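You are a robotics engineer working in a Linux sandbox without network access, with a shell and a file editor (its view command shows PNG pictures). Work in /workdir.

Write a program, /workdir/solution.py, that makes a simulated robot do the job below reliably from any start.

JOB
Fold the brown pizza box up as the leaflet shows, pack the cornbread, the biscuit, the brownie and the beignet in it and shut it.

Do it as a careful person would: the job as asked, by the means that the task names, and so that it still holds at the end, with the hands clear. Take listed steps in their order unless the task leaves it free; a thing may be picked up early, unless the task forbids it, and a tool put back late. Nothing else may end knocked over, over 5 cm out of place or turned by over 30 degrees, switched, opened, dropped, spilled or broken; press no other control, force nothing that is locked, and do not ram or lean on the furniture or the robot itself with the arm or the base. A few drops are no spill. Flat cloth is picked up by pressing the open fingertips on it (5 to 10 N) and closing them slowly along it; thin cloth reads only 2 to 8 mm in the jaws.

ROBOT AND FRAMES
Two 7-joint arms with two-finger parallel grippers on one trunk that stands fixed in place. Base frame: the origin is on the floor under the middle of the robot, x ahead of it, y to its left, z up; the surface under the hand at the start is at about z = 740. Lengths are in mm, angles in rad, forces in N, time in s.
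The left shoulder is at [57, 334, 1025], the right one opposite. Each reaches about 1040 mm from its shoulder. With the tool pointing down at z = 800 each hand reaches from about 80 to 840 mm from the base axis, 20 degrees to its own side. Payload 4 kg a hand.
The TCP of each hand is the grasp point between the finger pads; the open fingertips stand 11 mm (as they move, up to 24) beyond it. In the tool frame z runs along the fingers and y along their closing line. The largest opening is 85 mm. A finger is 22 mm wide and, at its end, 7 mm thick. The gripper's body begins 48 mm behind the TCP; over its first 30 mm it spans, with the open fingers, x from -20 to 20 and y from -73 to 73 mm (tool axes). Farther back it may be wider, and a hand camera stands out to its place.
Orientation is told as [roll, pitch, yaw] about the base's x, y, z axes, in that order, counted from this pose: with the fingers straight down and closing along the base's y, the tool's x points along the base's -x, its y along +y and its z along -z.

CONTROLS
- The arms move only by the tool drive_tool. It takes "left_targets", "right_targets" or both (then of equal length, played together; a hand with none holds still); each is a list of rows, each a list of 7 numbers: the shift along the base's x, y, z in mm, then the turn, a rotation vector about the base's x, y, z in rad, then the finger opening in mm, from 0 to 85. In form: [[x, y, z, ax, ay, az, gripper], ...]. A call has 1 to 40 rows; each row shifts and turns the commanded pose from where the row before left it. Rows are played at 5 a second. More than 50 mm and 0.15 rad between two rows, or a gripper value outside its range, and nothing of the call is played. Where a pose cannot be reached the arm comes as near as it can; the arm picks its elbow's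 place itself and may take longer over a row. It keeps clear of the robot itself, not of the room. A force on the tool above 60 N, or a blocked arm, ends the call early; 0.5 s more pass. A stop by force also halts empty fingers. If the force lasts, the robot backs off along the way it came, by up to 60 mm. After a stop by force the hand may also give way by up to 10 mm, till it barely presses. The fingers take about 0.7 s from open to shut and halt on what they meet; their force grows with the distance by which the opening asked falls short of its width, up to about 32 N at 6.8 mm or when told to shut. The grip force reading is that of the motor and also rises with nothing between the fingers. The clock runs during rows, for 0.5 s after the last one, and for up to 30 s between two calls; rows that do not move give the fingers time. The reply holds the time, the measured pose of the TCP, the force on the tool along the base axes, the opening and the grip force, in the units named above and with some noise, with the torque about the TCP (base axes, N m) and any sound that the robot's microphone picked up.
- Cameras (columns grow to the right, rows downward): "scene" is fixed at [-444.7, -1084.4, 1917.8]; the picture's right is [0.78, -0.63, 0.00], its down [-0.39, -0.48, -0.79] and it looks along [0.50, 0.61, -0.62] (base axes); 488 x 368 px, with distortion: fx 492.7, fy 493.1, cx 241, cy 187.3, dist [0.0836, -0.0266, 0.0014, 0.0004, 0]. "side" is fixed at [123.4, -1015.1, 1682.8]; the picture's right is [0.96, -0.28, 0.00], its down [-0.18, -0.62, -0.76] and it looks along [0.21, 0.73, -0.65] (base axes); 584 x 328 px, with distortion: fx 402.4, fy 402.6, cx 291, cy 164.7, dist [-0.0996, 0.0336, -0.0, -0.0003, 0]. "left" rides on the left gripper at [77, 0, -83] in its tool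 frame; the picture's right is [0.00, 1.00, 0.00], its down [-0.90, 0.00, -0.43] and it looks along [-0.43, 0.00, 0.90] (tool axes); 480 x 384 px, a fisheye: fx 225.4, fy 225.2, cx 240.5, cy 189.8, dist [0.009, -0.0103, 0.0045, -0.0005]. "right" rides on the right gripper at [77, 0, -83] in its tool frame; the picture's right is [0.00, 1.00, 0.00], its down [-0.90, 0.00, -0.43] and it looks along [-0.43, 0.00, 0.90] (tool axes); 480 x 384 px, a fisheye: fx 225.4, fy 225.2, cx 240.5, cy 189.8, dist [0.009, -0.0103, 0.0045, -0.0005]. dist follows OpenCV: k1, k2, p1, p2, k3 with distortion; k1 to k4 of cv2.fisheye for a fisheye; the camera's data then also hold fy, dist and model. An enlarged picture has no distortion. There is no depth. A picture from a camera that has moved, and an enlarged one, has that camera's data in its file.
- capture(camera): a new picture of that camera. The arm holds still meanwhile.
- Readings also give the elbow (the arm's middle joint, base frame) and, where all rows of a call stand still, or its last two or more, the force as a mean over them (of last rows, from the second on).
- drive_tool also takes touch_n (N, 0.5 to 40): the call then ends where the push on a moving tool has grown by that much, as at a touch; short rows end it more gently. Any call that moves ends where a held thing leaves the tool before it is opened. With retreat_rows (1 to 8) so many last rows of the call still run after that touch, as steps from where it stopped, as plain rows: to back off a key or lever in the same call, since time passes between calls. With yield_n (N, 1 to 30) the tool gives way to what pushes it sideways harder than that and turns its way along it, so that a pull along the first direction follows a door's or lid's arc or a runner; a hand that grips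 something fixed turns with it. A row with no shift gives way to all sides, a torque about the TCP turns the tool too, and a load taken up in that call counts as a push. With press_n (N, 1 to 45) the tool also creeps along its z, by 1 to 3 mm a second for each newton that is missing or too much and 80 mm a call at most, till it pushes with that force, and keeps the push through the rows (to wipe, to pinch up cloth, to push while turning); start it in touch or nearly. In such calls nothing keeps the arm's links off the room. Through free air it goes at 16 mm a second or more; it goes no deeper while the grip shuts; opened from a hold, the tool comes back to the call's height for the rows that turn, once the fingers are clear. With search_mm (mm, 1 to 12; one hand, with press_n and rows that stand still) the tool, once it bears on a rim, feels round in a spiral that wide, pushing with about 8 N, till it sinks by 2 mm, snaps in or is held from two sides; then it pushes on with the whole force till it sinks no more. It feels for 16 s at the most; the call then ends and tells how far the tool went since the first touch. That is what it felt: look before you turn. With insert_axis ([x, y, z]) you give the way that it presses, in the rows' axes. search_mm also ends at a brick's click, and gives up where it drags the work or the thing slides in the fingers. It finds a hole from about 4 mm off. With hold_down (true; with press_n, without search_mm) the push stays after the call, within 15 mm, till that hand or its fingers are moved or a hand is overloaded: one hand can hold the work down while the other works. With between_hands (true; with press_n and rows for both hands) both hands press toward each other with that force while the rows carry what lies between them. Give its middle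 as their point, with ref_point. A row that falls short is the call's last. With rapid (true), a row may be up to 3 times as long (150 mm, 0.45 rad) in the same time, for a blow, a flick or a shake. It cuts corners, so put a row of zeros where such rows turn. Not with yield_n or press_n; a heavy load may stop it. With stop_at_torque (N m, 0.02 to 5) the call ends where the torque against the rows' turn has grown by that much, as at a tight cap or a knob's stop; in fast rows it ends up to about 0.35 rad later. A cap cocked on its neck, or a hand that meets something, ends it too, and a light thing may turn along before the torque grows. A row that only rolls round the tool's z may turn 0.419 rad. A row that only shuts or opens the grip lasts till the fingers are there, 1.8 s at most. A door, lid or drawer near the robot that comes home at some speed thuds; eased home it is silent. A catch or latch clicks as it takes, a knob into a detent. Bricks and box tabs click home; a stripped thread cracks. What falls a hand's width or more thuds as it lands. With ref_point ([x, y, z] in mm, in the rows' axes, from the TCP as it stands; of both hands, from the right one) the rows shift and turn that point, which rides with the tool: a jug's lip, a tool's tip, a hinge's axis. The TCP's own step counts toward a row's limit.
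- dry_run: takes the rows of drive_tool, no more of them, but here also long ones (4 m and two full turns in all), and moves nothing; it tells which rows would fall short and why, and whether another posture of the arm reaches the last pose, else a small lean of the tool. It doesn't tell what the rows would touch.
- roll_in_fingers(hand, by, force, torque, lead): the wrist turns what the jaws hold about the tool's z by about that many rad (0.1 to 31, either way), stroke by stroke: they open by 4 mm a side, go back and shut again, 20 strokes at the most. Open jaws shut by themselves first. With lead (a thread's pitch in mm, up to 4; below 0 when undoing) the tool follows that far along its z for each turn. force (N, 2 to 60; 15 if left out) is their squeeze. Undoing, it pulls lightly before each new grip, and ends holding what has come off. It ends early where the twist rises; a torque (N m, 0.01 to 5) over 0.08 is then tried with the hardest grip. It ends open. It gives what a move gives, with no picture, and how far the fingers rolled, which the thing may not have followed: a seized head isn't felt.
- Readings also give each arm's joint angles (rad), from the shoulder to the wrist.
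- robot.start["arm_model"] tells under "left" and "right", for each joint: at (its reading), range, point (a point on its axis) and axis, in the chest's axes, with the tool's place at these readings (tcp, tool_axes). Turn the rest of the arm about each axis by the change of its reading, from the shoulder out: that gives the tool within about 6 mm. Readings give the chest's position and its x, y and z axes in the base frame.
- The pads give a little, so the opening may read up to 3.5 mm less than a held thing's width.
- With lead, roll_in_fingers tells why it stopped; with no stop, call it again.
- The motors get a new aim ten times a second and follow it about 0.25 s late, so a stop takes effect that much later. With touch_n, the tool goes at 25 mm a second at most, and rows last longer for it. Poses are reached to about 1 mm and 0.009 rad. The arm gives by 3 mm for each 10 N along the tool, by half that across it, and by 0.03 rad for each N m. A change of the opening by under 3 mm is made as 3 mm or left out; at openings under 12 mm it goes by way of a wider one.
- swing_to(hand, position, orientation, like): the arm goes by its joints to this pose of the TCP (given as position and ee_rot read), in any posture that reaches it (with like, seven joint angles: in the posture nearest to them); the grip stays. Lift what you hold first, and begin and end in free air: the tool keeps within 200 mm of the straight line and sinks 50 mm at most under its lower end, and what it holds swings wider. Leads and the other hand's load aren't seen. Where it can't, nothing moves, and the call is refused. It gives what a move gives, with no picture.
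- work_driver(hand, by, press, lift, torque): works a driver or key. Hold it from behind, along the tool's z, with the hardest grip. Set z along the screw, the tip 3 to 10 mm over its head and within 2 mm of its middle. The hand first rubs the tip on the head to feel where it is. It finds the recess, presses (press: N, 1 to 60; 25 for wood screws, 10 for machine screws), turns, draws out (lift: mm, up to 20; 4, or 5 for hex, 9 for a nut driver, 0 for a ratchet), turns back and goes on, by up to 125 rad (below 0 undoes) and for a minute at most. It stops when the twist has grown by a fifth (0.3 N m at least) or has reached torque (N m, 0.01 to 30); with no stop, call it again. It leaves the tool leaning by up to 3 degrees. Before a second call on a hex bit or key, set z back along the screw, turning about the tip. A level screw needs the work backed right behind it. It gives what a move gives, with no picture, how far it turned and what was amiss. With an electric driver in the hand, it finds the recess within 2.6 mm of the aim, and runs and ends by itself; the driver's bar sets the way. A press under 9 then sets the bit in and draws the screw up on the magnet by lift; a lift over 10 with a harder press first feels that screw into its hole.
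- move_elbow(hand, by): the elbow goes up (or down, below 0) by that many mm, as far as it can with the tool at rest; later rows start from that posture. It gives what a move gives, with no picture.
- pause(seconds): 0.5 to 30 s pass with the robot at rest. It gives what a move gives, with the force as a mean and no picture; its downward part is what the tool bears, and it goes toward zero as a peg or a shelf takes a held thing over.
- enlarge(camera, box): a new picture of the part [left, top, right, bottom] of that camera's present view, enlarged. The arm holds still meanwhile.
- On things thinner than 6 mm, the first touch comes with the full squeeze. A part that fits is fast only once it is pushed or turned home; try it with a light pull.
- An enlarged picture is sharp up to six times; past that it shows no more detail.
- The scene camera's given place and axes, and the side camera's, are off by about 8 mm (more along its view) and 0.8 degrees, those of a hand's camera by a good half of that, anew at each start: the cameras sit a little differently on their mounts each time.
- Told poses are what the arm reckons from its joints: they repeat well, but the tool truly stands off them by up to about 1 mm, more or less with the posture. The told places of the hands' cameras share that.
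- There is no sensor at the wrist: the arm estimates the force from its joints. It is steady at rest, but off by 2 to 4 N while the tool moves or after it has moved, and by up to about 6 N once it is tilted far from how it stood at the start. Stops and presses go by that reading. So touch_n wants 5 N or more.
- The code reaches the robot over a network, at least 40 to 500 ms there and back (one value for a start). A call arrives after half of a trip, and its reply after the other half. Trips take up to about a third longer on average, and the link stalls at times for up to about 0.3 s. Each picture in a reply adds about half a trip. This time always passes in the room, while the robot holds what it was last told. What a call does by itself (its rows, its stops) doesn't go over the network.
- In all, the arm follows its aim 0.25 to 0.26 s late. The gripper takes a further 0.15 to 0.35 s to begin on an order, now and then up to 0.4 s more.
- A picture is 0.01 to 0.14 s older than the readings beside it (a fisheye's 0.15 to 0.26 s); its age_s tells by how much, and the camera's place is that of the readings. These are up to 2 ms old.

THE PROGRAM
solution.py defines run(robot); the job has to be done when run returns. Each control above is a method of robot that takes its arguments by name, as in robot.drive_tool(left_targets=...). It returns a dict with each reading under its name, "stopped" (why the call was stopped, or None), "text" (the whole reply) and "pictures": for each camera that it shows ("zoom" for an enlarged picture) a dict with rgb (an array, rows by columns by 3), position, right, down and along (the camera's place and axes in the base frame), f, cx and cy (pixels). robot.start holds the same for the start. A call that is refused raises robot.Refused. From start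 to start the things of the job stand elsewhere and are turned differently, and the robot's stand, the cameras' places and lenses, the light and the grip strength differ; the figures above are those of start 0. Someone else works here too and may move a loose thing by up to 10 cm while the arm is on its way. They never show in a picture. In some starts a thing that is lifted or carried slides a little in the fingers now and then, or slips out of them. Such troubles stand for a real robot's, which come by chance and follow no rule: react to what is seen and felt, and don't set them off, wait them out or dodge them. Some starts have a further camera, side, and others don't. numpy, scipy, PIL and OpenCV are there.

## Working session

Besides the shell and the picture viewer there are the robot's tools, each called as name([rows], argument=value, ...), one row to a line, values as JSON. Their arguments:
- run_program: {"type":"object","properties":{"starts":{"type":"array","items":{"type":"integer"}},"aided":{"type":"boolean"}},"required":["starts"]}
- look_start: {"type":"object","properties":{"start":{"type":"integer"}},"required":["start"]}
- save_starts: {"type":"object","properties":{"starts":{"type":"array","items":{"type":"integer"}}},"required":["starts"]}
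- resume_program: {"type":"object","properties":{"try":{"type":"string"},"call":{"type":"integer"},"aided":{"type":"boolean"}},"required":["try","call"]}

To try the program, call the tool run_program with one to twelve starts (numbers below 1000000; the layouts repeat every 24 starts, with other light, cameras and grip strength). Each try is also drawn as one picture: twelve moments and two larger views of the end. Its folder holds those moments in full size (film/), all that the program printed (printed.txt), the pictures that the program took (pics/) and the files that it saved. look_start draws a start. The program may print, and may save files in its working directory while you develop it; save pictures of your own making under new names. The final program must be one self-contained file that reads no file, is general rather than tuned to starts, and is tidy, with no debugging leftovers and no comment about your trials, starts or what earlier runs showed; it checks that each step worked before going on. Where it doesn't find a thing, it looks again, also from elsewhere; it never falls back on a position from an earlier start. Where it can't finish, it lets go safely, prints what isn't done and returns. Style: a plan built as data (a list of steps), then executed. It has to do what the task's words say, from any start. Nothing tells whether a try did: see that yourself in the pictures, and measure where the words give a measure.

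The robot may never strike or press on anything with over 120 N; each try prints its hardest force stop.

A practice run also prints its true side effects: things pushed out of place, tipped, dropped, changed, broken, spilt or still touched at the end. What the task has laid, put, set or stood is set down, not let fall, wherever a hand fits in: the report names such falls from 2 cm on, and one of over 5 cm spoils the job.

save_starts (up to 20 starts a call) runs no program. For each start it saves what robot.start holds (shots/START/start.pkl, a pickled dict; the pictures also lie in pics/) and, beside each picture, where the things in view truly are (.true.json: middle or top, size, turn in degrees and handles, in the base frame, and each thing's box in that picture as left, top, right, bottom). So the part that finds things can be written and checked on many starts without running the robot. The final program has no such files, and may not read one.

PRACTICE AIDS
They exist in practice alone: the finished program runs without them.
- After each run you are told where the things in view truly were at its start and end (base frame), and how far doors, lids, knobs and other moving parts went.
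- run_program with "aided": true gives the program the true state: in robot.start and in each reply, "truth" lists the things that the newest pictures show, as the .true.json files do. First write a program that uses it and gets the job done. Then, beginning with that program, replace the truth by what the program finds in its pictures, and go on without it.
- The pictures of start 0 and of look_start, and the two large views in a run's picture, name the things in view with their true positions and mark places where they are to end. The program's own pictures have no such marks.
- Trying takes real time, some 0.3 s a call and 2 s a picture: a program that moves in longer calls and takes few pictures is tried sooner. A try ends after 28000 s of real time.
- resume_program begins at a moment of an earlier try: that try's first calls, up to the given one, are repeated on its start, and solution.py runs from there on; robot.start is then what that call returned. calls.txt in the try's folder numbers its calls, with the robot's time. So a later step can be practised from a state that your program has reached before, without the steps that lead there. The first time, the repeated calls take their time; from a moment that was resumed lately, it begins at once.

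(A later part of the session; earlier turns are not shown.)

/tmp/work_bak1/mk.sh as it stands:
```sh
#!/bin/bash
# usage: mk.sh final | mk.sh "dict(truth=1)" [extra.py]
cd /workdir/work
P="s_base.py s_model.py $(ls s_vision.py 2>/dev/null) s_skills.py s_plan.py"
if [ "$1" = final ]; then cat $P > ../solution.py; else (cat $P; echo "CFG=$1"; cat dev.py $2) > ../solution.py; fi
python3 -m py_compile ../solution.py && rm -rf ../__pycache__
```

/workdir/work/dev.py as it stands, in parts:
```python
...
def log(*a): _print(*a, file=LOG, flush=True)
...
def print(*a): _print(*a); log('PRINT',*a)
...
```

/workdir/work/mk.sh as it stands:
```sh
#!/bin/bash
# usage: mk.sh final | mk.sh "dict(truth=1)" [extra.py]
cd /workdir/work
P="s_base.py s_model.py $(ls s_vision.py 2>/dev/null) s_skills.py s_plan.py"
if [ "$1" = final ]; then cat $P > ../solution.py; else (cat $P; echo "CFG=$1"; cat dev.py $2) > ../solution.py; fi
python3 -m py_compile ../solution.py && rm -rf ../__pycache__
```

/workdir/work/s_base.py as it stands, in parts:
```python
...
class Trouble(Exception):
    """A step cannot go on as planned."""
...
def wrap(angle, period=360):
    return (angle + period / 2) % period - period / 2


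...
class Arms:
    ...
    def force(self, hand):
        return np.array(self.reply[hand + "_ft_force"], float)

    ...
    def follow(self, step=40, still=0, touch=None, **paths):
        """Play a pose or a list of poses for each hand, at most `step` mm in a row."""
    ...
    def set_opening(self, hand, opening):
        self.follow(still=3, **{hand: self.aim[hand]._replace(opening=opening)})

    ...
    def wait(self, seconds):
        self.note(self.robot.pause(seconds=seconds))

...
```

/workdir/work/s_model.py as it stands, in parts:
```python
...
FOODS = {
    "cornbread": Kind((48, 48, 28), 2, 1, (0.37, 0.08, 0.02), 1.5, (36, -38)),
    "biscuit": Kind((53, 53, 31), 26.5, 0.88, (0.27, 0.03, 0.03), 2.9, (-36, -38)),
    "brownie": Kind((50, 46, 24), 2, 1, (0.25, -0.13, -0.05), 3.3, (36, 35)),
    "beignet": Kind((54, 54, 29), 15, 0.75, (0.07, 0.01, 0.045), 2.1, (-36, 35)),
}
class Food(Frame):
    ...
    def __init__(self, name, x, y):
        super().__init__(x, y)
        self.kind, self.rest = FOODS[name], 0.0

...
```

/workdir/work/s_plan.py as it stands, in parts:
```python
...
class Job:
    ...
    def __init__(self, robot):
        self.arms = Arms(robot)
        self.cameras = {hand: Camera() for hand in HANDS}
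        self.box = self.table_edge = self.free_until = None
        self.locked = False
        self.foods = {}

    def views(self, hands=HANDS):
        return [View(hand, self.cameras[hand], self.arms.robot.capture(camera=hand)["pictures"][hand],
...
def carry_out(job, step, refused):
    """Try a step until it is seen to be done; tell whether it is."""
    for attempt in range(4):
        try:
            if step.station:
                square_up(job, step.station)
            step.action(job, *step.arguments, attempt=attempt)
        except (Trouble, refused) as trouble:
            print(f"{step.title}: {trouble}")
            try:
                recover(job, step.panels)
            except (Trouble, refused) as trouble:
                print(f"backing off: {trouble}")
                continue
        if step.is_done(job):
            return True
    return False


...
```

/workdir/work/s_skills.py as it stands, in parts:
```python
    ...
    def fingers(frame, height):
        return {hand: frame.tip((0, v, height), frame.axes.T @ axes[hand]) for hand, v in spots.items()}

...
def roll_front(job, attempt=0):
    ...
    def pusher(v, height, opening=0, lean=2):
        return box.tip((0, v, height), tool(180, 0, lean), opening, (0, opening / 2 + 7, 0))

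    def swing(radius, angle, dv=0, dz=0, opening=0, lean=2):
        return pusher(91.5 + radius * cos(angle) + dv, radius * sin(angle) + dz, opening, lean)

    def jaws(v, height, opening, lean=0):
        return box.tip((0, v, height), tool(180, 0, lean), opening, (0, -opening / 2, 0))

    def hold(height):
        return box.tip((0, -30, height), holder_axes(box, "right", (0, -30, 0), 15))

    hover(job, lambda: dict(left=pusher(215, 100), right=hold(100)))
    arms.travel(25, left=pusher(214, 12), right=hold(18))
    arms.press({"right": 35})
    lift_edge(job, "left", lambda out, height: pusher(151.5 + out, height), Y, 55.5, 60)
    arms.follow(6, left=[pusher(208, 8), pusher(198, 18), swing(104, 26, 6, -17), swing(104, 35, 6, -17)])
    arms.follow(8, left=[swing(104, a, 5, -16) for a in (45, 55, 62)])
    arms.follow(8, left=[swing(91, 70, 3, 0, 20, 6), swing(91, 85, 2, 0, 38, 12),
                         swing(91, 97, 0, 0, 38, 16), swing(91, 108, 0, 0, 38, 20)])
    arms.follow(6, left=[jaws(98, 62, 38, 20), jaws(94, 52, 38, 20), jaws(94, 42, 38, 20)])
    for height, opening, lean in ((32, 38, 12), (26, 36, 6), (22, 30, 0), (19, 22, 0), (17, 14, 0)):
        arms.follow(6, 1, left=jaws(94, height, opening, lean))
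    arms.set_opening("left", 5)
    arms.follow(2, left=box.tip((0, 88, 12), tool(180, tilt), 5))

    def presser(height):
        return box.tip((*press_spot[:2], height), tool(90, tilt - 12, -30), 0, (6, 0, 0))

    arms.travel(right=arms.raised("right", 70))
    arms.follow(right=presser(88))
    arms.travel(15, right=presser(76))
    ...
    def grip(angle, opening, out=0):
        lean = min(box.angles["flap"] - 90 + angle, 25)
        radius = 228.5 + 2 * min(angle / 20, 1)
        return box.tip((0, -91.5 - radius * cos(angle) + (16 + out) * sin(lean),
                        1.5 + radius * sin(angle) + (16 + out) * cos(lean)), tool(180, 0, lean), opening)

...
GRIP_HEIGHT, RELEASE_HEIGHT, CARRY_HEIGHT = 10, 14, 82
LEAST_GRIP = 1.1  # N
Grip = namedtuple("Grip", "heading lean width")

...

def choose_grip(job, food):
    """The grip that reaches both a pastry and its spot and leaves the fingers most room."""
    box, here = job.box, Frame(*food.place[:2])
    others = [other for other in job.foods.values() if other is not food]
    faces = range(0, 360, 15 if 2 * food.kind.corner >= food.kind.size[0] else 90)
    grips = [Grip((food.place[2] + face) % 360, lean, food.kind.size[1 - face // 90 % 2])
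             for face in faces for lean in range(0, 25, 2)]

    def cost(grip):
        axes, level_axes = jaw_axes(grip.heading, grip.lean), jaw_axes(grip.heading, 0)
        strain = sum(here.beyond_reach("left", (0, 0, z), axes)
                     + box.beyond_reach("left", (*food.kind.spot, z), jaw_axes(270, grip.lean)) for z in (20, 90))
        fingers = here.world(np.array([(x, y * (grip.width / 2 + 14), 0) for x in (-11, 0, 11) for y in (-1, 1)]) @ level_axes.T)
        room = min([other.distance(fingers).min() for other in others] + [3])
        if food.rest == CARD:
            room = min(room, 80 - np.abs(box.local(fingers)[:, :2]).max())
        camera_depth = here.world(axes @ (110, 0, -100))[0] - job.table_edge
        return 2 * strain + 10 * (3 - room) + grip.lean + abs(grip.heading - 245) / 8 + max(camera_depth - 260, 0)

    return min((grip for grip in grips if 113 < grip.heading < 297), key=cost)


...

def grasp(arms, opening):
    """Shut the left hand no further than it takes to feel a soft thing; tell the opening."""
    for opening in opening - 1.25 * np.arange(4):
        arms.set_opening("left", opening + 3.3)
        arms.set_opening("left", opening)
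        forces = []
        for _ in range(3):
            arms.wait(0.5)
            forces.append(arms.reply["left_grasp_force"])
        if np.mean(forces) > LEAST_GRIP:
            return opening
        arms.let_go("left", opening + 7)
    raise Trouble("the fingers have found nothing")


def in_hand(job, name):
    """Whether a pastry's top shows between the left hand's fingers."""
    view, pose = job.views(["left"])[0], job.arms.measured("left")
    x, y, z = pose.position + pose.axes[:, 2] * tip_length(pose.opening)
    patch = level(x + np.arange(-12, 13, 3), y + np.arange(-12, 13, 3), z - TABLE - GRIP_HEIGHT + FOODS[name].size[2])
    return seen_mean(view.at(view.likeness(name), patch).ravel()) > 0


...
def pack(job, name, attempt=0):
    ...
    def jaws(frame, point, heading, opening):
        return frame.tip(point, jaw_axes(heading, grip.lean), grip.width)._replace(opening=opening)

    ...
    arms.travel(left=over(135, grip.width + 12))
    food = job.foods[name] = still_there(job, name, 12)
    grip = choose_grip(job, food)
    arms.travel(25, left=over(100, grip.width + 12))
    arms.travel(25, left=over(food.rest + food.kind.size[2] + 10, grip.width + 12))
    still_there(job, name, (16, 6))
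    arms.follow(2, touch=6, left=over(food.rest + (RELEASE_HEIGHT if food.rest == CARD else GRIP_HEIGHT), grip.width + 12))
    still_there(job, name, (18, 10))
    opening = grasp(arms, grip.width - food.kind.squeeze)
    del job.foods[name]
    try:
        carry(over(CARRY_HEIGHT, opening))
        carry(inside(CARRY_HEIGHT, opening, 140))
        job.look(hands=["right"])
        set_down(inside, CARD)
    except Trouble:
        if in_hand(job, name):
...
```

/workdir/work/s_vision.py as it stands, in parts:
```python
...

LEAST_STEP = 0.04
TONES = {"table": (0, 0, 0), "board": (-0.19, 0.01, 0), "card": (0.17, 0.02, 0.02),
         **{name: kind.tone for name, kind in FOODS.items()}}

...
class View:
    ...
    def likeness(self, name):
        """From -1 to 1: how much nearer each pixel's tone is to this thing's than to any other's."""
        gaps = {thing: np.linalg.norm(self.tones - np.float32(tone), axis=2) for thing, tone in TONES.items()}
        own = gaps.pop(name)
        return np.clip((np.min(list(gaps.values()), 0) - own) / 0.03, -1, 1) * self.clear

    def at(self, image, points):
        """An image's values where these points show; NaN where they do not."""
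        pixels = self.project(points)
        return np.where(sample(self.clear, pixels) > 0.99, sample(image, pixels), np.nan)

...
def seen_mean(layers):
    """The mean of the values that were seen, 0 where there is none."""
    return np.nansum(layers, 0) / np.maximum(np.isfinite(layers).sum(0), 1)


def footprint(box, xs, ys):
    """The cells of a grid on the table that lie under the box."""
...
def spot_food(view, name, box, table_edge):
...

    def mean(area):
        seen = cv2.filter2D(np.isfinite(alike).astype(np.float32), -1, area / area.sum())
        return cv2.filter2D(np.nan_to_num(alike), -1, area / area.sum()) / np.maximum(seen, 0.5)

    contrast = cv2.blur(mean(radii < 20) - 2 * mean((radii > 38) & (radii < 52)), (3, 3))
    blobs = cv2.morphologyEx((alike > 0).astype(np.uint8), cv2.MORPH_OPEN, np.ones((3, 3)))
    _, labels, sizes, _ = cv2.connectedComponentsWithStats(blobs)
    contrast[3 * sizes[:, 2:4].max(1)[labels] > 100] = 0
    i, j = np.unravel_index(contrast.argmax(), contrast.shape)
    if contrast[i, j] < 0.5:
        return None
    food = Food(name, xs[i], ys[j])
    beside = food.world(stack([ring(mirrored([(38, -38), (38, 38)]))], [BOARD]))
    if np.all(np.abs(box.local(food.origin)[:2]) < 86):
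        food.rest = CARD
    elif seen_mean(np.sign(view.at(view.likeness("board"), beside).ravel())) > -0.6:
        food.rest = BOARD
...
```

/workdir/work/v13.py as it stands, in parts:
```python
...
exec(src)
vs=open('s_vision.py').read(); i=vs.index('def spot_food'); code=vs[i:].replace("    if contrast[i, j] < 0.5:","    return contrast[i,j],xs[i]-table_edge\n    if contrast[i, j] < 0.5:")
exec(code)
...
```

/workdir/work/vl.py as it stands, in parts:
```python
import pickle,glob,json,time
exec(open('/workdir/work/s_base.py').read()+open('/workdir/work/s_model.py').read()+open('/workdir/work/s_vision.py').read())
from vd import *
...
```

```bash
cd /workdir/work; python3 - <<'E'
s=open('s_vision.py').read()
s=s.replace("""    contrast[3 * sizes[:, 2:4].max(1)[labels] > 100] = 0
""","""    too_large = 3 * sizes[:, 2:4].max(1)[labels] > 100
    at_leaflet = (xs[:, None] > table_edge + LEAFLET_INSET) & (footprint(box, xs, ys) == 0)
    contrast[too_large | at_leaflet] = 0
""").replace("""LEAST_STEP = 0.04
""","""LEAST_STEP = 0.04
LEAFLET_INSET = 260  # from the table's near edge
""")
open('s_vision.py','w').write(s)
s=open('s_model.py').read()
s=s.replace("(0.25, -0.13, -0.05), 3.3,","(0.25, -0.13, -0.05), 3.2,")
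open('s_model.py','w').write(s)
s=open('s_skills.py').read()
s=s.replace('''LEAST_GRIP = 1.1  # N
Grip = namedtuple("Grip", "heading lean width")''','''LEAST_GRIP = 0.9  # N
Grip = namedtuple("Grip", "heading lean width")''')
a=s.index('def grasp(arms'); b=s.index('def in_hand')
s=s[:a]+'''def grasp(job, food, grip):
    """Shut the left hand lightly on a pastry and tell the opening."""
    arms = job.arms
    opening = grip.width - food.kind.squeeze - 1.2 * pinches(job, food, grip)
    job.pinched[food.name].append(grip.heading)
    arms.follow(still=10, left=arms.aim["left"]._replace(opening=opening))
    forces = []
    for _ in range(3):
        arms.wait(0.5)
        forces.append(arms.reply["left_grasp_force"])
    if np.mean(forces) < LEAST_GRIP:
        raise Trouble(f"the fingers do not feel the {food.name}")
    return opening


'''+s[b:]
s=s.replace('''def choose_grip(job, food):
    """The grip that reaches both a pastry and its spot and leaves the fingers most room."""
''','''def pinches(job, food, grip):
    """How often the faces that a grip takes have been pinched before: they may be dented."""
    return sum(abs(wrap(grip.heading - heading, 180)) < 40 for heading in job.pinched[food.name])


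def choose_grip(job, food):
    """The grip that reaches both a pastry and its spot, on fresh faces and with room for the fingers."""
''')
s=s.replace('''        return 2 * strain + 10 * (3 - room) + grip.lean + abs(grip.heading - 245) / 8 + max(camera_depth - 260, 0)
''','''        return (2 * strain + 10 * (3 - room) + grip.lean + abs(grip.heading - 245) / 8
                + max(camera_depth - LEAFLET_INSET, 0) + 25 * pinches(job, food, grip))
''')
s=s.replace("opening = grasp(arms, grip.width - food.kind.squeeze)","opening = grasp(job, food, grip)")
s=s.replace("""    return seen_mean(view.at(view.likeness(name), patch).ravel()) > 0
""","""    return seen_mean(view.at(view.likeness(name), patch).ravel()) > -0.2
""")
open('s_skills.py','w').write(s)
s=open('s_model.py').read()
s=s.replace("self.kind, self.rest = FOODS[name], 0.0","self.name, self.kind, self.rest = name, FOODS[name], 0.0")
open('s_model.py','w').write(s)
s=open('s_plan.py').read()
s=s.replace("""        self.foods = {}
""","""        self.foods = {}
        self.pinched = {name: [] for name in FOODS}
""").replace("for attempt in range(4):","for attempt in range(6):")
open('s_plan.py','w').write(s)
E
cat smoke.py; grep -n "=====\|PRINT\|blocked" ../runs/037_start73/log.txt | cut -c1-260
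```

```text
# runs solution.py against a kinematic mock with stubbed vision: catches python errors only
import pickle,os,sys,numpy as np
from scipy.spatial.transform import Rotation as R
os.makedirs('/tmp/smoke',exist_ok=True); os.chdir('/tmp/smoke')
G={'__name__':'sol'}; exec(compile(open('/workdir/solution.py').read(),'solution.py','exec'),G)
class Robot:
    class Refused(Exception): pass
    def __init__(s):
        s.start=pickle.load(open('/workdir/shots/9/start.pkl','rb')); s.r={k:v for k,v in s.start.items() if k!='pictures'}; s.n=0
    def drive_tool(s,**kw):
        s.n+=1
        for h in('left','right'):
            rows=kw.get(h+'_targets',[]); assert len(rows)<=40
            for row in rows:
                assert np.linalg.norm(row[:3])<=50 and np.linalg.norm(row[3:6])<=.15 and 0<=row[6]<=85,row
                s.r[h+'_position']=np.add(s.r[h+'_position'],row[:3]); s.r[h+'_ee_rot']=(R.from_rotvec(row[3:6])*R.from_euler('xyz',s.r[h+'_ee_rot'])).as_euler('xyz'); s.r[h+'_gripper_width']=row[6]; s.r[h+'_grasp_force']=3
            s.r[h+'_ft_force']=[0,0,max(0,770-s.r[h+'_position'][2])*2]
        s.r['time']+=1; return dict(s.r,stopped=None,text='heard: click, click')
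    def pause(s,seconds): return dict(s.r,stopped=None,text='')
    def capture(s,camera): return dict(pictures=s.start['pictures'],text='')
def spot(view,name,box,edge):
    k=G['FOODS'][name]; i=list(G['FOODS']).index(name); inbox=view.hand=='left' and G['_last'][0]
    f=G['Food'](name,*(box.world((*k.spot,0))[:2] if inbox else (400+85*(i//2),180-85*(i%2)))); f.rest=3.0 if inbox else 10.0; return f
G["View"].at=lambda s,i,p:np.ones(1); G['_last']=[False]; _w=G['watch']; _s=G['seek']
def w(job,*a,**k): G['_last'][0]=True; return _w(job,*a,**k)
def sk(job,*a,**k): G['_last'][0]=False; return _s(job,*a,**k)
G.update(find_blank=lambda v:G['Box'](463,-234,-25),calibrate=lambda *a:None,map_table=lambda *a:(300,59),track_box=lambda *a,**k:None,spot_food=spot,watch=w,seek=sk)
r=Robot(); G['run'](r); print(r.n,'calls')
1:===== 0 find the blank t0.0 real 0
11:===== 1 fold the far wall up t23.1 real 37
64:===== 2 fold the near wall up t116.2 real 210
95:===== 3 fold the back ears in t173.4 real 322
120:===== 4 fold the front ears in t239.3 real 438
144:===== 5 roll the front wall and lock it t305.6 real 536
257: t548  roll_front:894 l[2,74,60] F[1,4,4] w20/3 e[2,-11,43] | FR92 FW81 IW84 NW81 WT12 box(430,-289,741,1,0) ffe104 nfe104 !stopped in row 2 (left hand): the arm was blocked; the commanded pose is now the measured one
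258:PRINT roll the front wall and lock it: stopped in row 2 (left hand): the arm was blocked; the commanded pose is now the measured one
323:===== 6 fold the near wing t681.3 real 1103
367:===== 7 fold the far wing t765.1 real 1234
388:===== 8 fold the flap t809.3 real 1303
408:===== 9 raise the back wall t849.1 real 1353
424:===== 10 pack the cornbread t891.0 real 1413
453:===== 11 pack the biscuit t929.6 real 1475
482:===== 12 pack the brownie t967.6 real 1530
511:===== 13 pack the beignet t1005.8 real 1581
541:===== 14 check the packing t1045.0 real 1630
547:===== 15 shut the lid t1049.0 real 1637
568:PRINT The box is folded, packed and shut.
```

```bash
cd /workdir/work; sed -n 144,323p ../runs/037_start73/log.txt | cut -c1-200 | grep -v "^ t.* tra\|LOOK.*xx" | cut -c1-190 | awk 'NR<150' | grep -n "roll_front\|lift_edge\|LOOK\|PRINT" | cut -c1-185 | head -100
```

```text
2:LOOK 21 [ 431.7 -293.8    0.5] err [0.3 1.6 0.2] lE[241,128,1346] j1 0.9 j7 -0.7 rE[223,-460,1390] j1 -0.6 j7 -1.5 
3: t314 pre roll_front:886 r[-0,-30,5] F[-2,1,11] w0/31 e[-0,-0,4] | 
4: t315 pre roll_front:886 r[-0,-30,4] F[-6,2,36] w0/31 e[0,-0,14] | box(432,-295,741,0,0)
5: t316 lif lift_edge:754 r[-0,-30,4] F[-6,-4,36] w0/31 e[0,-4,14] | 
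6: t318 lif lift_edge:756 l[0,222,-0] F[-2,2,5] w0/32 e[0,0,5] | 
7: t320 lif lift_edge:758 l[1,210,-0] F[-3,14,10] w0/32 e[1,9,4] | WT0
8: t324 lif lift_edge:759 l[1,179,49] F[-0,9,5] w0/32 e[1,4,4] | IW53 WT13
9: t326 lif lift_edge:762 l[-1,226,9] F[-1,-0,-5] w0/31 | IW23 WT1
10: t329  roll_front:888 l[-1,191,43] F[-1,4,-3] w0/31 | FR7 IW44 WT10
11: t331  roll_front:889 l[-1,152,76] F[-3,-1,-4] w0/32 | FR0 IW23 WT1
12: t334  roll_front:890 l[-1,88,78] F[-3,1,-2] w38/0 | 
13: t336  roll_front:892 l[-2,77,49] F[-1,-1,-2] w38/0 | 
14: t338  roll_front:894 l[-2,76,36] F[-1,-0,-2] w38/0 | 
15: t340  roll_front:894 l[-2,77,28] F[-2,1,-2] w35/0 | 
16: t341  roll_front:894 l[-2,80,22] F[-1,-1,-2] w30/0 | 
17: t343  roll_front:894 l[-1,84,19] F[1,-1,-3] w22/0 | 
18: t344  roll_front:894 l[-1,87,17] F[1,-1,-2] w14/0 | 
19: t346 set roll_front:895 l[-1,87,17] F[0,-1,-3] w6/0 | 
20: t348  roll_front:896 l[-1,89,13] F[0,1,-5] w6/0 | 
21: t351  roll_front:902 r[-68,89,91] F[0,-1,1] w0/25 | 
22: t354 pre roll_front:904 r[-68,90,62] F[0,0,1] w0/26 | 
23: t355 pre roll_front:904 r[-67,90,51] F[1,-0,5] w0/26 | NW83 nfe65
24: t357 pre roll_front:904 r[-67,90,38] F[1,-0,1] w0/25 | box(431,-293,742,0,0) nfe60
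25: t358 pre roll_front:904 r[-67,89,26] F[1,-1,1] w0/25 | NW82 box(431,-293,742,1,0) nfe62
26: t360 pre roll_front:904 r[-70,89,23] F[-2,-3,28] w0/26 e[-3,0,9] | NW80 box(431,-292,742,1,0) nfe61
27: t368  roll_front:905 l[-1,89,12] F[0,1,-4] w6/0 r[-70,89,23] F[-3,-2,30] w0/25 | box(431,-292,742,0,0)
29:LOOK 22 [ 430.5 -290.2    0.6] err [-0.7  2.2  0.1] FR=0 WT=2 IW=34 lE[225,26,1265] j1 1.1 j7 -2.4 rE[169,-468,1407] j1 -0.9 j7 -1.3 
30:LOOK 23 [ 431.9 -284.3    1. ] err [0.7 8.1 0.5] lE[249,134,1346] j1 0.8 j7 -0.8 rE[220,-468,1389] j1 -0.7 j7 -1.5 
31: t386 pre roll_front:886 r[0,-31,5] F[-1,-2,8] w0/31 e[1,-0,3] | 
32: t388 pre roll_front:886 r[0,-31,4] F[-6,-1,36] w0/31 e[1,0,14] | 
33: t389 lif lift_edge:754 r[0,-31,4] F[-6,-6,36] w0/30 e[1,-3,14] | 
34: t390 lif lift_edge:756 l[-1,221,-0] F[-4,1,5] w0/30 e[-1,-0,4] | 
35: t393 lif lift_edge:758 l[2,207,-0] F[-0,11,9] w0/29 e[2,5,4] | 
36: t396 lif lift_edge:759 l[-0,175,45] F[-2,3,-2] w0/29 | FR13 IW46 WT11
37: t399 lif lift_edge:762 l[-1,226,9] F[1,-0,-1] w0/29 | FR0 IW24 WT2
38: t400 lif lift_edge:756 l[-0,223,-0] F[-3,4,8] w0/29 e[-0,1,4] | 
39: t402 lif lift_edge:758 l[1,206,-0] F[-1,11,8] w0/29 e[1,6,4] | 
40: t406 lif lift_edge:759 l[-1,174,45] F[0,2,-5] w0/29 | FR14 IW46 WT11 box(432,-292,741,0,0)
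41: t408 lif lift_edge:762 l[-1,226,8] F[-1,1,-2] w0/29 | FR1 IW24 WT2
42: t409 lif lift_edge:756 l[-0,222,-0] F[-4,3,7] w0/29 e[-0,1,4] | 
43: t412 lif lift_edge:758 l[1,206,-1] F[-2,12,10] w0/29 e[1,6,4] | FR0 IW25
44: t415 lif lift_edge:759 l[-2,174,44] F[1,3,-1] w0/29 | FR14 IW45 WT11 box(432,-292,741,1,0)
45: t418 lif lift_edge:762 l[-2,226,9] F[1,0,-2] w0/30 | FR1 IW24 WT2
46: t419 lif lift_edge:756 l[-1,222,-0] F[-2,5,7] w0/29 e[-1,1,4] | 
47: t421 lif lift_edge:758 l[0,206,-0] F[-2,17,9] w0/29 e[0,7,4] | FR0 IW25
48: t425 lif lift_edge:759 l[-2,173,43] F[1,4,-2] w0/29 | FR15 IW46 WT11
49: t427 lif lift_edge:762 l[-2,227,8] F[-1,1,-3] w0/30 | FR1 IW24 WT2
50: t430  roll_front:888 l[-2,190,42] F[-0,6,-3] w0/29 | FR6 IW38 WT8
51: t432  roll_front:889 l[-2,152,76] F[1,1,-4] w0/29 | FR0 IW23 WT1
52: t435  roll_front:890 l[-1,89,77] F[0,-0,-5] w38/0 | 
53: t437  roll_front:892 l[-2,76,48] F[0,-1,-3] w38/0 | 
54: t439  roll_front:894 l[-2,75,35] F[-1,0,-3] w38/0 e[-3,-0,-0] | 
55: t441  roll_front:894 l[-2,76,27] F[-1,0,-4] w35/0 | 
56: t442  roll_front:894 l[-2,79,21] F[-1,-0,-1] w30/0 | 
57: t444  roll_front:894 l[-2,83,19] F[-1,0,-1] w22/0 | 
58: t446  roll_front:894 l[-2,88,17] F[-0,-0,-1] w14/0 | 
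59: t448 set roll_front:895 l[-2,88,17] F[0,-1,-1] w6/0 | 
60: t449  roll_front:896 l[-3,89,12] F[-0,1,-4] w6/0 e[-3,1,-0] | 
61: t452  roll_front:902 r[-68,88,92] F[-0,-2,1] w0/25 | 
62: t455 pre roll_front:904 r[-68,89,63] F[0,-1,1] w0/25 | 
63: t456 pre roll_front:904 r[-67,90,52] F[0,-0,4] w0/25 | NW84 box(432,-291,742,1,0) nfe54
64: t458 pre roll_front:904 r[-68,90,38] F[1,-1,0] w0/25 | NW81 box(430,-289,741,1,0) nfe52
65: t460 pre roll_front:904 r[-68,90,26] F[0,-0,1] w0/25 | box(428,-287,741,1,0) nfe56
66: t461 pre roll_front:904 r[-71,91,23] F[-4,-1,25] w0/25 e[-3,0,8] | NW78 box(428,-286,742,1,0) nfe53
67: t470  roll_front:905 l[-2,89,11] F[0,1,-3] w6/0 r[-68,91,15] F[0,-2,1] w0/26 | NW72 box(428,-286,741,1,0) nfe58
69:LOOK 24 [ 429.3 -283.1    0.8] err [ 1.9  2.5 -0.2] FR=0 WT=0 IW=38 lE[224,30,1269] j1 1.1 j7 -2.4 rE[167,-470,1407] j1 -0.9 j7 -1.4 
70:LOOK 25 [ 429.9 -283.8    0.8] err [ 2.5  1.8 -0.2] lE[252,141,1348] j1 0.8 j7 -0.8 rE[223,-472,1386] j1 -0.7 j7 -1.6 
71: t488 pre roll_front:886 r[0,-30,5] F[-1,-1,11] w0/31 e[1,-0,4] | FR1 box(427,-286,741,1,0)
72: t490 pre roll_front:886 r[0,-30,4] F[-5,-1,32] w0/31 e[1,0,12] | 
73: t491 lif lift_edge:754 r[0,-30,4] F[-5,-6,33] w0/30 e[1,-3,12] | 
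74: t492 lif lift_edge:756 l[-0,221,-0] F[-3,3,7] w0/33 e[-0,0,4] | 
75: t494 lif lift_edge:758 l[1,212,-0] F[-3,20,12] w0/33 e[1,11,4] | FR0 IW24
76: t498 lif lift_edge:759 l[-0,176,44] F[-0,3,-4] w0/33 | FR14 IW50 WT12 box(428,-286,741,1,0)
77: t500 lif lift_edge:762 l[-1,226,9] F[0,-2,-1] w0/33 | FR1 IW24 WT2
78: t502 lif lift_edge:756 l[-0,222,-0] F[-4,5,7] w0/32 e[-1,1,4] | 
79: t504 lif lift_edge:758 l[1,211,-1] F[-3,20,13] w0/33 e[1,11,4] | FR0 IW26
80: t507 lif lift_edge:759 l[-1,174,45] F[2,3,-3] w0/34 | FR15 IW49 WT12
81: t510 lif lift_edge:762 l[-1,226,8] F[-1,-1,-2] w0/32 | FR2 IW24 WT2
82: t511 lif lift_edge:756 l[-1,221,-0] F[-2,5,7] w0/34 e[-1,1,4] | 
83: t513 lif lift_edge:758 l[1,210,-0] F[-2,23,11] w0/33 e[1,11,4] | FR0 IW28
84: t517 lif lift_edge:759 l[-2,174,44] F[2,3,-2] w0/34 | FR16 IW48 WT12
85: t519 lif lift_edge:762 l[-2,226,8] F[-1,-1,-2] w0/33 | FR2 IW24 WT2
86: t521 lif lift_edge:756 l[-2,222,-0] F[-2,4,8] w0/33 e[-2,1,4] | 
87: t523 lif lift_edge:758 l[0,209,-1] F[-3,23,12] w0/32 e[0,11,4] | FR0 IW30
88: t526 lif lift_edge:759 l[-2,173,43] F[-1,3,-2] w0/33 | FR16 IW49 WT12
89: t529 lif lift_edge:762 l[-2,225,8] F[-1,-1,-2] w0/33 | FR3 IW24 WT2
90: t532  roll_front:888 l[-2,189,41] F[1,3,-4] w0/33 | FR11 IW41 WT9
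91: t534  roll_front:889 l[-2,152,75] F[-0,3,-2] w0/33 | FR34 IW46 WT12
92: t537  roll_front:890 l[-2,88,78] F[-2,2,-0] w38/0 | FR86 IW44 WT11 ffe89 nfe89
93: t539  roll_front:892 l[-1,72,62] F[-3,2,16] w39/5 e[-2,-3,13] | FR94 IW61 NW75 WT13 ffe113 nfe105
94: t541  roll_front:894 l[-1,68,60] F[-5,4,26] w40/12 e[-1,-7,24] | IW72 NW76 WT10 box(429,-286,741,1,0) ffe114 nfe106
95: t542  roll_front:894 l[-1,68,59] F[-9,7,36] w40/24 e[-1,-7,30] | IW78 NW77 WT9 ffe112
96: t544  roll_front:894 l[-1,67,57] F[-8,6,42] w43/36 e[-1,-11,34] | FR93 IW83 NW78 WT7 ffe109
97: t546  roll_front:894 l[-1,71,59] F[-10,5,48] w32/39 e[-1,-11,39] | FW80 IW82 NW80 WT11 ffe110 nfe107
98: t548  roll_front:894 l[2,74,60] F[1,4,4] w20/3 e[2,-11,43] | FR92 FW81 IW84 NW81 WT12 box(430,-289,741,1,0) ffe104 nfe104 !stopped in row 2 (left hand): the arm was blocked; the com
99:PRINT roll the front wall and lock it: stopped in row 2 (left hand): the arm was blocked; the commanded pose is now the measured one
101:LOOK 26 [ 427.4 -346.     1.2] err [-1.5  1.7  0.6] FR=52 WT=20 IW=37 lE[223,31,1272] j1 1.1 j7 -2.4 rE[167,-463,1409] j1 -0.9 j7 -1.3 
102:LOOK 27 [ 428.4 -345.6    1. ] err [-0.3  2.3  0.4] FR=54 WT=23 IW=27 lE[211,19,1265] j1 1.1 j7 -2.5 rE[166,-491,1399] j1 -1.0 j7 -1.2 
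103:LOOK 28 [ 428.6 -345.7    0.9] err [-0.2  2.2  0.3] lE[233,-6,1210] j1 1.1 j7 -2.5 rE[188,-553,1358] j1 -1.0 j7 -1.1 
107:LOOK 29 [ 429.8 -301.9    0.8] err [-1.   4.2  0.2] lE[225,30,1270] j1 1.1 j7 -2.4 rE[164,-466,1409] j1 -0.9 j7 -1.3 
```

```bash
cd /workdir/work; cat > rl.py <<'E'
import glob,re,sys
for f in sorted(sum([glob.glob('/workdir/runs/%s*/log.txt'%p) for p in sys.argv[1:]],[])):
    L=open(f).read().split('\n'); st={}; on=False; out=[]; k=0
    for l in L:
        if l.startswith('====='): on=l.startswith('===== 5')
        for n,v in re.findall(r'\b(FR|WT|IW)(-?\d+)',l.split('|')[-1] if '|' in l else ''): st[n]=int(v)
        if not on: continue
        m=re.search(r'(lift_edge|roll_front):(\d+) l\[([^\]]*)\] F\[([^\]]*)\]',l)
        if m:
            if m[1]=='lift_edge': k=0; last=(dict(st),m[4]); 
            else:
                k+=1
                if k==1: out.append('| set %d/%d/%d'%tuple(last[0].get(n,0) for n in('FR','WT','IW')))
                if k<=4: out.append('%d/%d/%d'%tuple(st.get(n,0) for n in('FR','WT','IW')))
    print(f.split('/')[3][:3],f.split('/')[3][9:],*out)
E
python3 rl.py 026 030 035 037
```

```text
Traceback (most recent call last):
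  File "/workdir/work/rl.py", line 13, in <module>
    if k==1: out.append('| set %d/%d/%d'%tuple(last[0].get(n,0) for n in('FR','WT','IW')))
                                         ~~~~~^^^^^^^^^^^^^^^^^^^^^^^^^^^^^^^^^^^^^^^^^^^
  File "/workdir/work/rl.py", line 13, in <genexpr>
    if k==1: out.append('| set %d/%d/%d'%tuple(last[0].get(n,0) for n in('FR','WT','IW')))
                                               ^^^^
NameError: name 'last' is not defined. Did you mean: 'list'?
```

```bash
cd /workdir/work; sed -i 's/st={}; on=False/last=({},0); st={}; on=False/' rl.py; python3 rl.py 035 037; grep -n "roll_front" ../runs/030_start50/log.txt | head -14 | cut -c1-150
```

```text
035 1022 | set 0/0/0 0/0/0 0/0/0 0/10/57 0/0/25
035 49 | set 0/0/0 0/1/0 0/0/0 0/10/59 0/0/26
035 53 | set 0/0/0 0/1/0 0/1/0 0/8/62 0/0/28
035 58 | set 0/0/0 0/1/0 0/0/0 0/14/53 0/2/23
035 59 | set 0/0/0 0/0/0 0/0/0 0/16/52 0/4/22
035 60 | set 0/0/0 0/1/0 0/0/0 0/11/56 0/1/24
035 61 | set 0/0/0 0/1/0 0/0/0 0/16/50 0/3/21
035 63 | set 0/0/0 0/1/0 0/0/0 0/10/57 0/0/25
037 65 | set 0/0/0 0/0/0 | set 4/1/26 14/6/42 32/10/52 86/10/49 91/12/85
037 66 | set 0/0/0 0/1/0 | set 0/1/24 8/10/44 33/12/49 85/11/46 89/13/85
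037 67 | set 0/0/0 0/1/0 | set 0/0/26 7/8/48 33/10/52 87/9/48 91/14/87
037 68 | set 0/0/0 0/1/0 | set 0/1/26 9/9/46 33/11/51 86/10/47 90/13/86
037 69 | set 0/0/0 0/1/0 | set 0/1/24 7/10/46 2/0/24 2/0/24 2/0/24 | set 7/2/25 16/7/39 36/10/46 89/9/43 90/6/84
037 70 | set 0/0/0 0/1/0 | set 0/0/26 9/8/47 30/11/54 83/10/52 90/12/86
037 71 | set 0/0/0 0/1/0 | set 0/0/26 8/8/47 34/10/50 86/9/48 90/13/87
037 73 | set 0/0/0 0/1/0 | set 0/1/23 7/10/44 0/1/23 0/1/23 0/1/23 | set 1/2/24 6/8/38 0/1/23 0/1/23 0/1/23 | set 3/2/24 11/9/41 34/12/46 86/11/44 94/13/61 | set 50/3/47 50/3/47 50/3/47 84/5/57 89/11/91
126: t284 tra roll_front:851 l[-1,221,11] F[-0,-0,1] w0/26 r[-0,-30,19] F[0,0,2] w0/20 | 
127: t285 pre roll_front:852 r[0,-30,5] F[-1,-1,12] w0/23 e[0,0,3] l[-0,221,-0] F[-2,2,7] w0/27 e[-0,-0,4] | 
128: t287 pre roll_front:852 r[0,-30,4] F[-4,-1,31] w0/23 e[1,0,11] | 
129: t288 pre roll_front:852 r[0,-30,4] F[-4,0,36] w0/23 e[1,1,13] | 
130: t290  roll_front:854 l[1,211,-1] F[-1,15,11] w0/27 e[1,9,4] r[0,-30,4] F[-3,-5,36] w0/23 e[1,-2,13] | WT0
131: t293  roll_front:855 l[1,179,49] F[-1,7,8] w0/26 e[1,4,4] | IW57 WT10
132: t296  roll_front:856 l[-1,227,8] F[-0,-0,-0] w0/27 | IW25 WT0
133: t299  roll_front:857 l[-0,190,43] F[-0,1,-1] w0/27 | FR8 IW47 WT9
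134: t301  roll_front:858 l[-0,152,76] F[-1,1,-2] w0/26 | FR33 IW50 WT11
135: t304  roll_front:859 l[1,88,79] F[1,-0,2] w38/0 | FR86 FW79 IW47 WT10 ffe89 nfe89
136: t306  roll_front:861 l[-0,75,51] F[0,-0,4] w38/1 | FR90 IW86 WT14 ffe91 nfe91
137: t308  roll_front:863 l[0,74,47] F[-2,4,17] w38/6 e[0,-1,11] | FR91 FW81 IW99 WT12
138: t310  roll_front:863 l[0,74,44] F[-5,6,25] w39/11 e[0,-2,15] | FW82 IW104 NW82 WT14
139: t311  roll_front:863 l[1,76,40] F[-2,5,27] w33/10 e[1,-2,17] | FW83 IW108 NW83 WT20
```

```bash
cd /workdir/work; python3 - <<'E'
s=open('s_skills.py').read()
old=s[s.index("    arms.follow(6, left=[pusher(208, 8)"):s.index('    arms.set_opening("left", 5)')]
new='''    arms.follow(6, left=[pusher(208, 8), pusher(198, 18), swing(104, 26, 6, -17, 0, 6), swing(104, 35, 6, -19, 0, 12)])
    arms.follow(8, left=[swing(104, a, 5, -22, 0, 12) for a in (45, 55, 62)])
    arms.follow(8, left=[swing(91, 70, 3, -4, 20, 12), swing(91, 85, 2, 0, 38, 12),
                         swing(91, 97, 0, 0, 38, 16), swing(91, 108, 0, 0, 38, 20)])
    idle = arms.force("left")
    arms.follow(6, left=[jaws(98, 62, 38, 20), jaws(94, 52, 38, 20), jaws(94, 42, 38, 20)])
    for height, opening, lean in ((32, 38, 12), (26, 36, 6), (22, 30, 0), (19, 22, 0), (17, 14, 0)):
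        arms.follow(6, 1, left=jaws(94, height, opening, lean))
        if height == 26 and (arms.force("left") - idle)[2] < 6:
            raise Trouble("the wall has slipped off the finger")
'''
s=s.replace(old,new)
open('s_skills.py','w').write(s)
E
cat res.py; for r in ../runs/03[57]*; do grep -A9 "=====  *5" $r/log.txt >/dev/null; awk '/===== 5/{on=1} /===== 6/{on=0} on && /roll_front/ && /w(38|39|4.|3.)\/[0-9]+/ && / l\[/{print}' $r/log.txt | head -5 | sed -E 's/.* F\[([^]]*)\].*/\1/' | cut -d, -f3 | tr '\n' ' '; echo -n " | "; done; python3 res.py 037_start73 5 6 "fine=1"
```

```text
# usage: res.py RUN STEP [last] [extra cfg] [extra.py] : build solution.py to resume RUN at the start of plan step STEP; prints the call number
import sys,re,pickle,subprocess,numpy as np
run,step=sys.argv[1],int(sys.argv[2]); last=int(sys.argv[3]) if len(sys.argv)>3 else 99
L=open(f'/workdir/runs/{run}/log.txt').read().split('\n'); i=next(k for k,l in enumerate(L) if l.startswith(f'===== {step} '))
n=[int(l.split()[1]) for l in L[:i] if l.startswith(('LOOK','FOOD'))][-1]
d=pickle.load(open(f'/workdir/runs/{run}/look{n:03d}.pkl','rb'))
def plain(o):
    if isinstance(o,dict): return {k:plain(v) for k,v in o.items()}
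    if isinstance(o,(list,tuple,np.ndarray)): return [plain(v) for v in o]
    return o if isinstance(o,(bool,str,type(None))) else bool(o) if isinstance(o,np.bool_) else round(float(o),2)
C=[l.split() for l in open(f'/workdir/runs/{run}/calls.txt') if l[0].isdigit()]
call=max(int(c[0]) for c in C if c[3].startswith('drive') and float(c[1])<=d['t']+.06)
cfg=f"dict(first={step},last={last},job={plain(d['job'])},{sys.argv[4] if len(sys.argv)>4 else ''})"
subprocess.run(['/workdir/work/mk.sh',cfg,*sys.argv[5:]]); print('resume',run,'call',call,'t',d['t'])
3 6 21 29 34  | 1 2 14 20 23  | 3 9 23 30 33  | 2 6 17 24 30  | 2 6 16 21 23  | 2 11 19 9  | 4 10 20 28 31  | 3 6 16 23 28  | 3 9 21 25 27  | 1 5 14 23 27  | 3 6 17 24 26  | -0 3 16 23 30  | 0 -2 -1 -2 -1  | 4 4 14 18 22  | 4 4 17 26 31  | -2 -2 -2 -2 -2  | resume 037_start73 call 156 t 305.6
```

```bash
cd /workdir/work; sed -i 's/idle)\[2\] < 6:/idle)[2] < 8:/' s_skills.py; python3 res.py 037_start73 5 6 "fine=1"; python3 smoke.py 2>&1 | tail -3
```

```text
resume 037_start73 call 156 t 305.6
roll the front wall and lock it: the wall has slipped off the finger
Not done: roll the front wall and lock it
540 calls
```

resume_program(try="037_start73", call=156, aided=true)

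```text
start 73: the program ran to its end; ended at 394 s after 59 calls; force stops 0; side effects: none; picture: runs/050_start73/film.png
truly, at the start (base frame, mm): brown pizza box middle [494.0, -295.0, 741.0], turned 151.0 degrees; cornbread middle [327.0, 97.0, 764.0], turned -77.0 degrees; brown pizza box inside top [493.0, -296.0, 743.0], turned 151.0 degrees; biscuit middle [340.0, 13.0, 765.0], turned -81.0 degrees; brownie middle [411.0, 110.0, 762.0], turned -84.0 degrees; beignet middle [424.0, 26.0, 764.0], turned -74.0 degrees; box leaflet middle [591.0, 148.0, 873.0], turned -91.0 degrees; blue serving board middle [376.0, 61.0, 745.0], turned -81.0 degrees; brown pizza box back wall middle [436.0, -399.0, 741.0], turned to -0.0 degrees (shut 90.0, open 0.0); brown pizza box right side middle [394.0, -239.0, 741.0], turned to -0.0 degrees (shut 90.0, open 0.0); brown pizza box right back ear middle [337.0, -342.0, 741.0], turned to 0.0 degrees (shut 90.0, open 0.0); brown pizza box left side middle [593.0, -350.0, 741.0], turned to -0.0 degrees (shut 90.0, open 0.0); brown pizza box left back ear middle [536.0, -453.0, 741.0], turned to 0.0 degrees (shut 90.0, open 0.0); brown pizza box front wall middle [551.0, -190.0, 741.0], turned to -0.0 degrees (shut 90.0, open 0.0); brown pizza box right front ear middle [451.0, -136.0, 741.0], turned to -0.0 degrees (shut 90.0, open 0.0); brown pizza box lid middle [381.0, -499.0, 741.0], turned to 0.0 degrees (shut 90.0, open 0.0)
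truly, at the end (base frame, mm): brown pizza box middle [433.0, -295.0, 742.0], turned -180.0 degrees; cornbread middle [327.0, 97.0, 764.0], turned -77.0 degrees; brown pizza box inside top [433.0, -297.0, 743.0], turned -180.0 degrees; biscuit middle [340.0, 13.0, 765.0], turned -81.0 degrees; brownie middle [411.0, 110.0, 762.0], turned -84.0 degrees; beignet middle [424.0, 26.0, 764.0], turned -74.0 degrees; brown pizza box wall top middle [432.0, -207.0, 796.0], turned to 93.1 degrees (shut 90.0, open 0.0); brown pizza box inner wall middle [432.0, -210.0, 769.0], turned to 86.1 degrees (shut 90.0, open 0.0); brown pizza box front wall middle [432.0, -203.0, 769.0], turned to 89.5 degrees (shut 90.0, open 0.0); brown pizza box right front ear middle [375.0, -207.0, 769.0], turned to 89.6 degrees (shut 90.0, open 0.0); brown pizza box left front ear middle [489.0, -206.0, 769.0], turned to 89.6 degrees (shut 90.0, open 0.0); brown pizza box right side middle [346.0, -296.0, 769.0], turned to 89.8 degrees (shut 90.0, open 0.0); brown pizza box left side middle [519.0, -295.0, 769.0], turned to 89.8 degrees (shut 90.0, open 0.0); brown pizza box lid middle [434.0, -528.0, 741.0], turned to 0.0 degrees (shut 90.0, open 0.0); brown pizza box left back ear middle [491.0, -387.0, 769.0], turned to 81.7 degrees (shut 90.0, open 0.0); brown pizza box right back ear middle [376.0, -388.0, 769.0], turned to 81.0 degrees (shut 90.0, open 0.0)
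truly, parts that move: brown pizza box back wall turns from 90 (shut) to 0 (open) degrees: -0 at the start, -1.1 to 0.3 on the way, -0.1 at the end; brown pizza box right side turns from 90 (shut) to 0 (open) degrees: -0 at the start, -0 to 142.5 on the way, 89.8 at the end; brown pizza box right back ear turns from 90 (shut) to 0 (open) degrees: 0 at the start, -17.2 to 137.2 on the way, 81 at the end; brown pizza box left side turns from 90 (shut) to 0 (open) degrees: -0 at the start, -0 to 144 on the way, 89.8 at the end; brown pizza box left back ear turns from 90 (shut) to 0 (open) degrees: 0 at the start, -21.2 to 138.3 on the way, 81.7 at the end; brown pizza box front wall turns from 90 (shut) to 0 (open) degrees: -0 at the start, -0.1 to 90.7 on the way, 89.5 at the end; brown pizza box right front ear turns from 90 (shut) to 0 (open) degrees: -0 at the start, -17.2 to 138.1 on the way, 89.6 at the end; brown pizza box lid turns from 90 (shut) to 0 (open) degrees: 0 at the start, -0.2 to 0.1 on the way, 0 at the end
The box is folded, packed and shut.
```

```bash
cd /workdir/work; grep -v "^      " ../runs/050_start73/log.txt | grep "roll_front" | sed -n 3,22p | cut -c1-150
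```

```text
 t315 pre roll_front:890 r[0,-31,4] F[-2,-0,30] w0/31 e[1,0,12] | box(432,-295,741,0,0)
 t316 pre roll_front:890 r[0,-31,4] F[-2,-0,35] w0/31 e[2,0,14] | 
 t337  roll_front:892 l[-0,214,8] F[-1,0,-2] w0/32 | 
 t338  roll_front:892 l[-0,208,19] F[-0,7,-3] w0/31 e[-0,3,1] | IW29 WT5
 t339  roll_front:892 l[-0,200,28] F[0,4,-3] w0/31 | FR1 IW36 WT10
 t341  roll_front:892 l[0,189,39] F[-1,2,-3] w0/32 | FR7 IW40 WT12
 t342  roll_front:893 l[-0,177,51] F[-1,3,-2] w0/32 | FR12 IW46 WT14
 t343  roll_front:893 l[-0,163,62] F[-2,3,-2] w0/32 | FR21 IW48 WT16
 t344  roll_front:893 l[-0,153,68] F[-2,2,-3] w0/32 | FR27 IW51
 t346  roll_front:894 l[-0,143,79] F[-1,2,-3] w20/0 | FR42 IW48 WT15
 t347  roll_front:894 l[-0,126,85] F[-1,4,-1] w38/0 | FR61 IW43 WT13 ffe82 nfe82
 t349  roll_front:894 l[-0,105,83] F[1,3,-3] w38/0 | FR74 IW44 NW79 ffe86 nfe86
 t350  roll_front:894 l[0,88,78] F[1,1,1] w38/0 | FR86 IW43 ffe89 nfe89
 t351  roll_front:897 l[0,79,71] F[-2,2,2] w38/1 | FR89 IW51 WT16 ffe90 nfe90
 t352  roll_front:897 l[0,75,61] F[-0,1,2] w38/1 e[0,-1,3] | FR90 IW65 WT17 ffe92 nfe92
 t354  roll_front:897 l[0,74,52] F[-2,0,4] w38/2 e[0,-2,4] | FR91 IW81 WT16
 t356  roll_front:899 l[1,72,49] F[-4,5,14] w39/6 e[1,-3,13] | FW80 IW94 NW80 WT13
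 t357  roll_front:899 l[1,73,47] F[-6,7,23] w38/12 e[1,-3,18] | FW81 IW101 NW81 ffe91 nfe91
 t358  roll_front:899 l[1,75,45] F[-6,8,27] w32/13 e[1,-3,23] | FW82 IW106 NW82 WT17
 t360  roll_front:899 l[1,77,43] F[-5,1,27] w28/35 e[1,-5,24] | FR90 FW83 IW111 NW83 ffe90 nfe90
```

```bash
cd /workdir/work; sed -i "s/max(0,770-s.r\[h+'_position'\]\[2\])\*2\]/max(0,770-s.r[h+'_position'][2])*2+20*(s.r[h+'_gripper_width']==36)]/" smoke.py
./mk.sh "dict()"; python3 smoke.py | tail -3; cat ov.py | head -40
```

```text
The box is folded, packed and shut.
340 calls
# overview of a run: prints, reach problems, stops, panel angles after each step
import sys,re,glob
for f in sorted(glob.glob(f'/workdir/runs/{sys.argv[1]}*/log.txt')):
    L=open(f).read().split('\n'); o=[]; step=''
    for i,l in enumerate(L):
        if l.startswith('====='): step=l.split()[1]
        if 'out of reach' in l: o.append(f"{step}:L{i+1}:reach")
        elif '!stopped' in l: o.append(f"{step}:L{i+1}:{'left' if 'left the tool' in l else 'STOP'}")
    txt='\n'.join(L)
    print(f.split('/')[-2],'drags',len(re.findall(r' dra drag',txt)),'regrip',len(re.findall(r'set let_go.*\n.*set grasp',txt)),'maxgrip',max([0]+[int(x) for x in re.findall(r'hol holds.*? w\d+/(\d+)',txt)]),*[m for m in re.findall(r'(?:LOOK.*?\] )((?:FW|NW|nwg|fwg|flap|BW|lid)=\d+)',txt)],*o[:12])
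```

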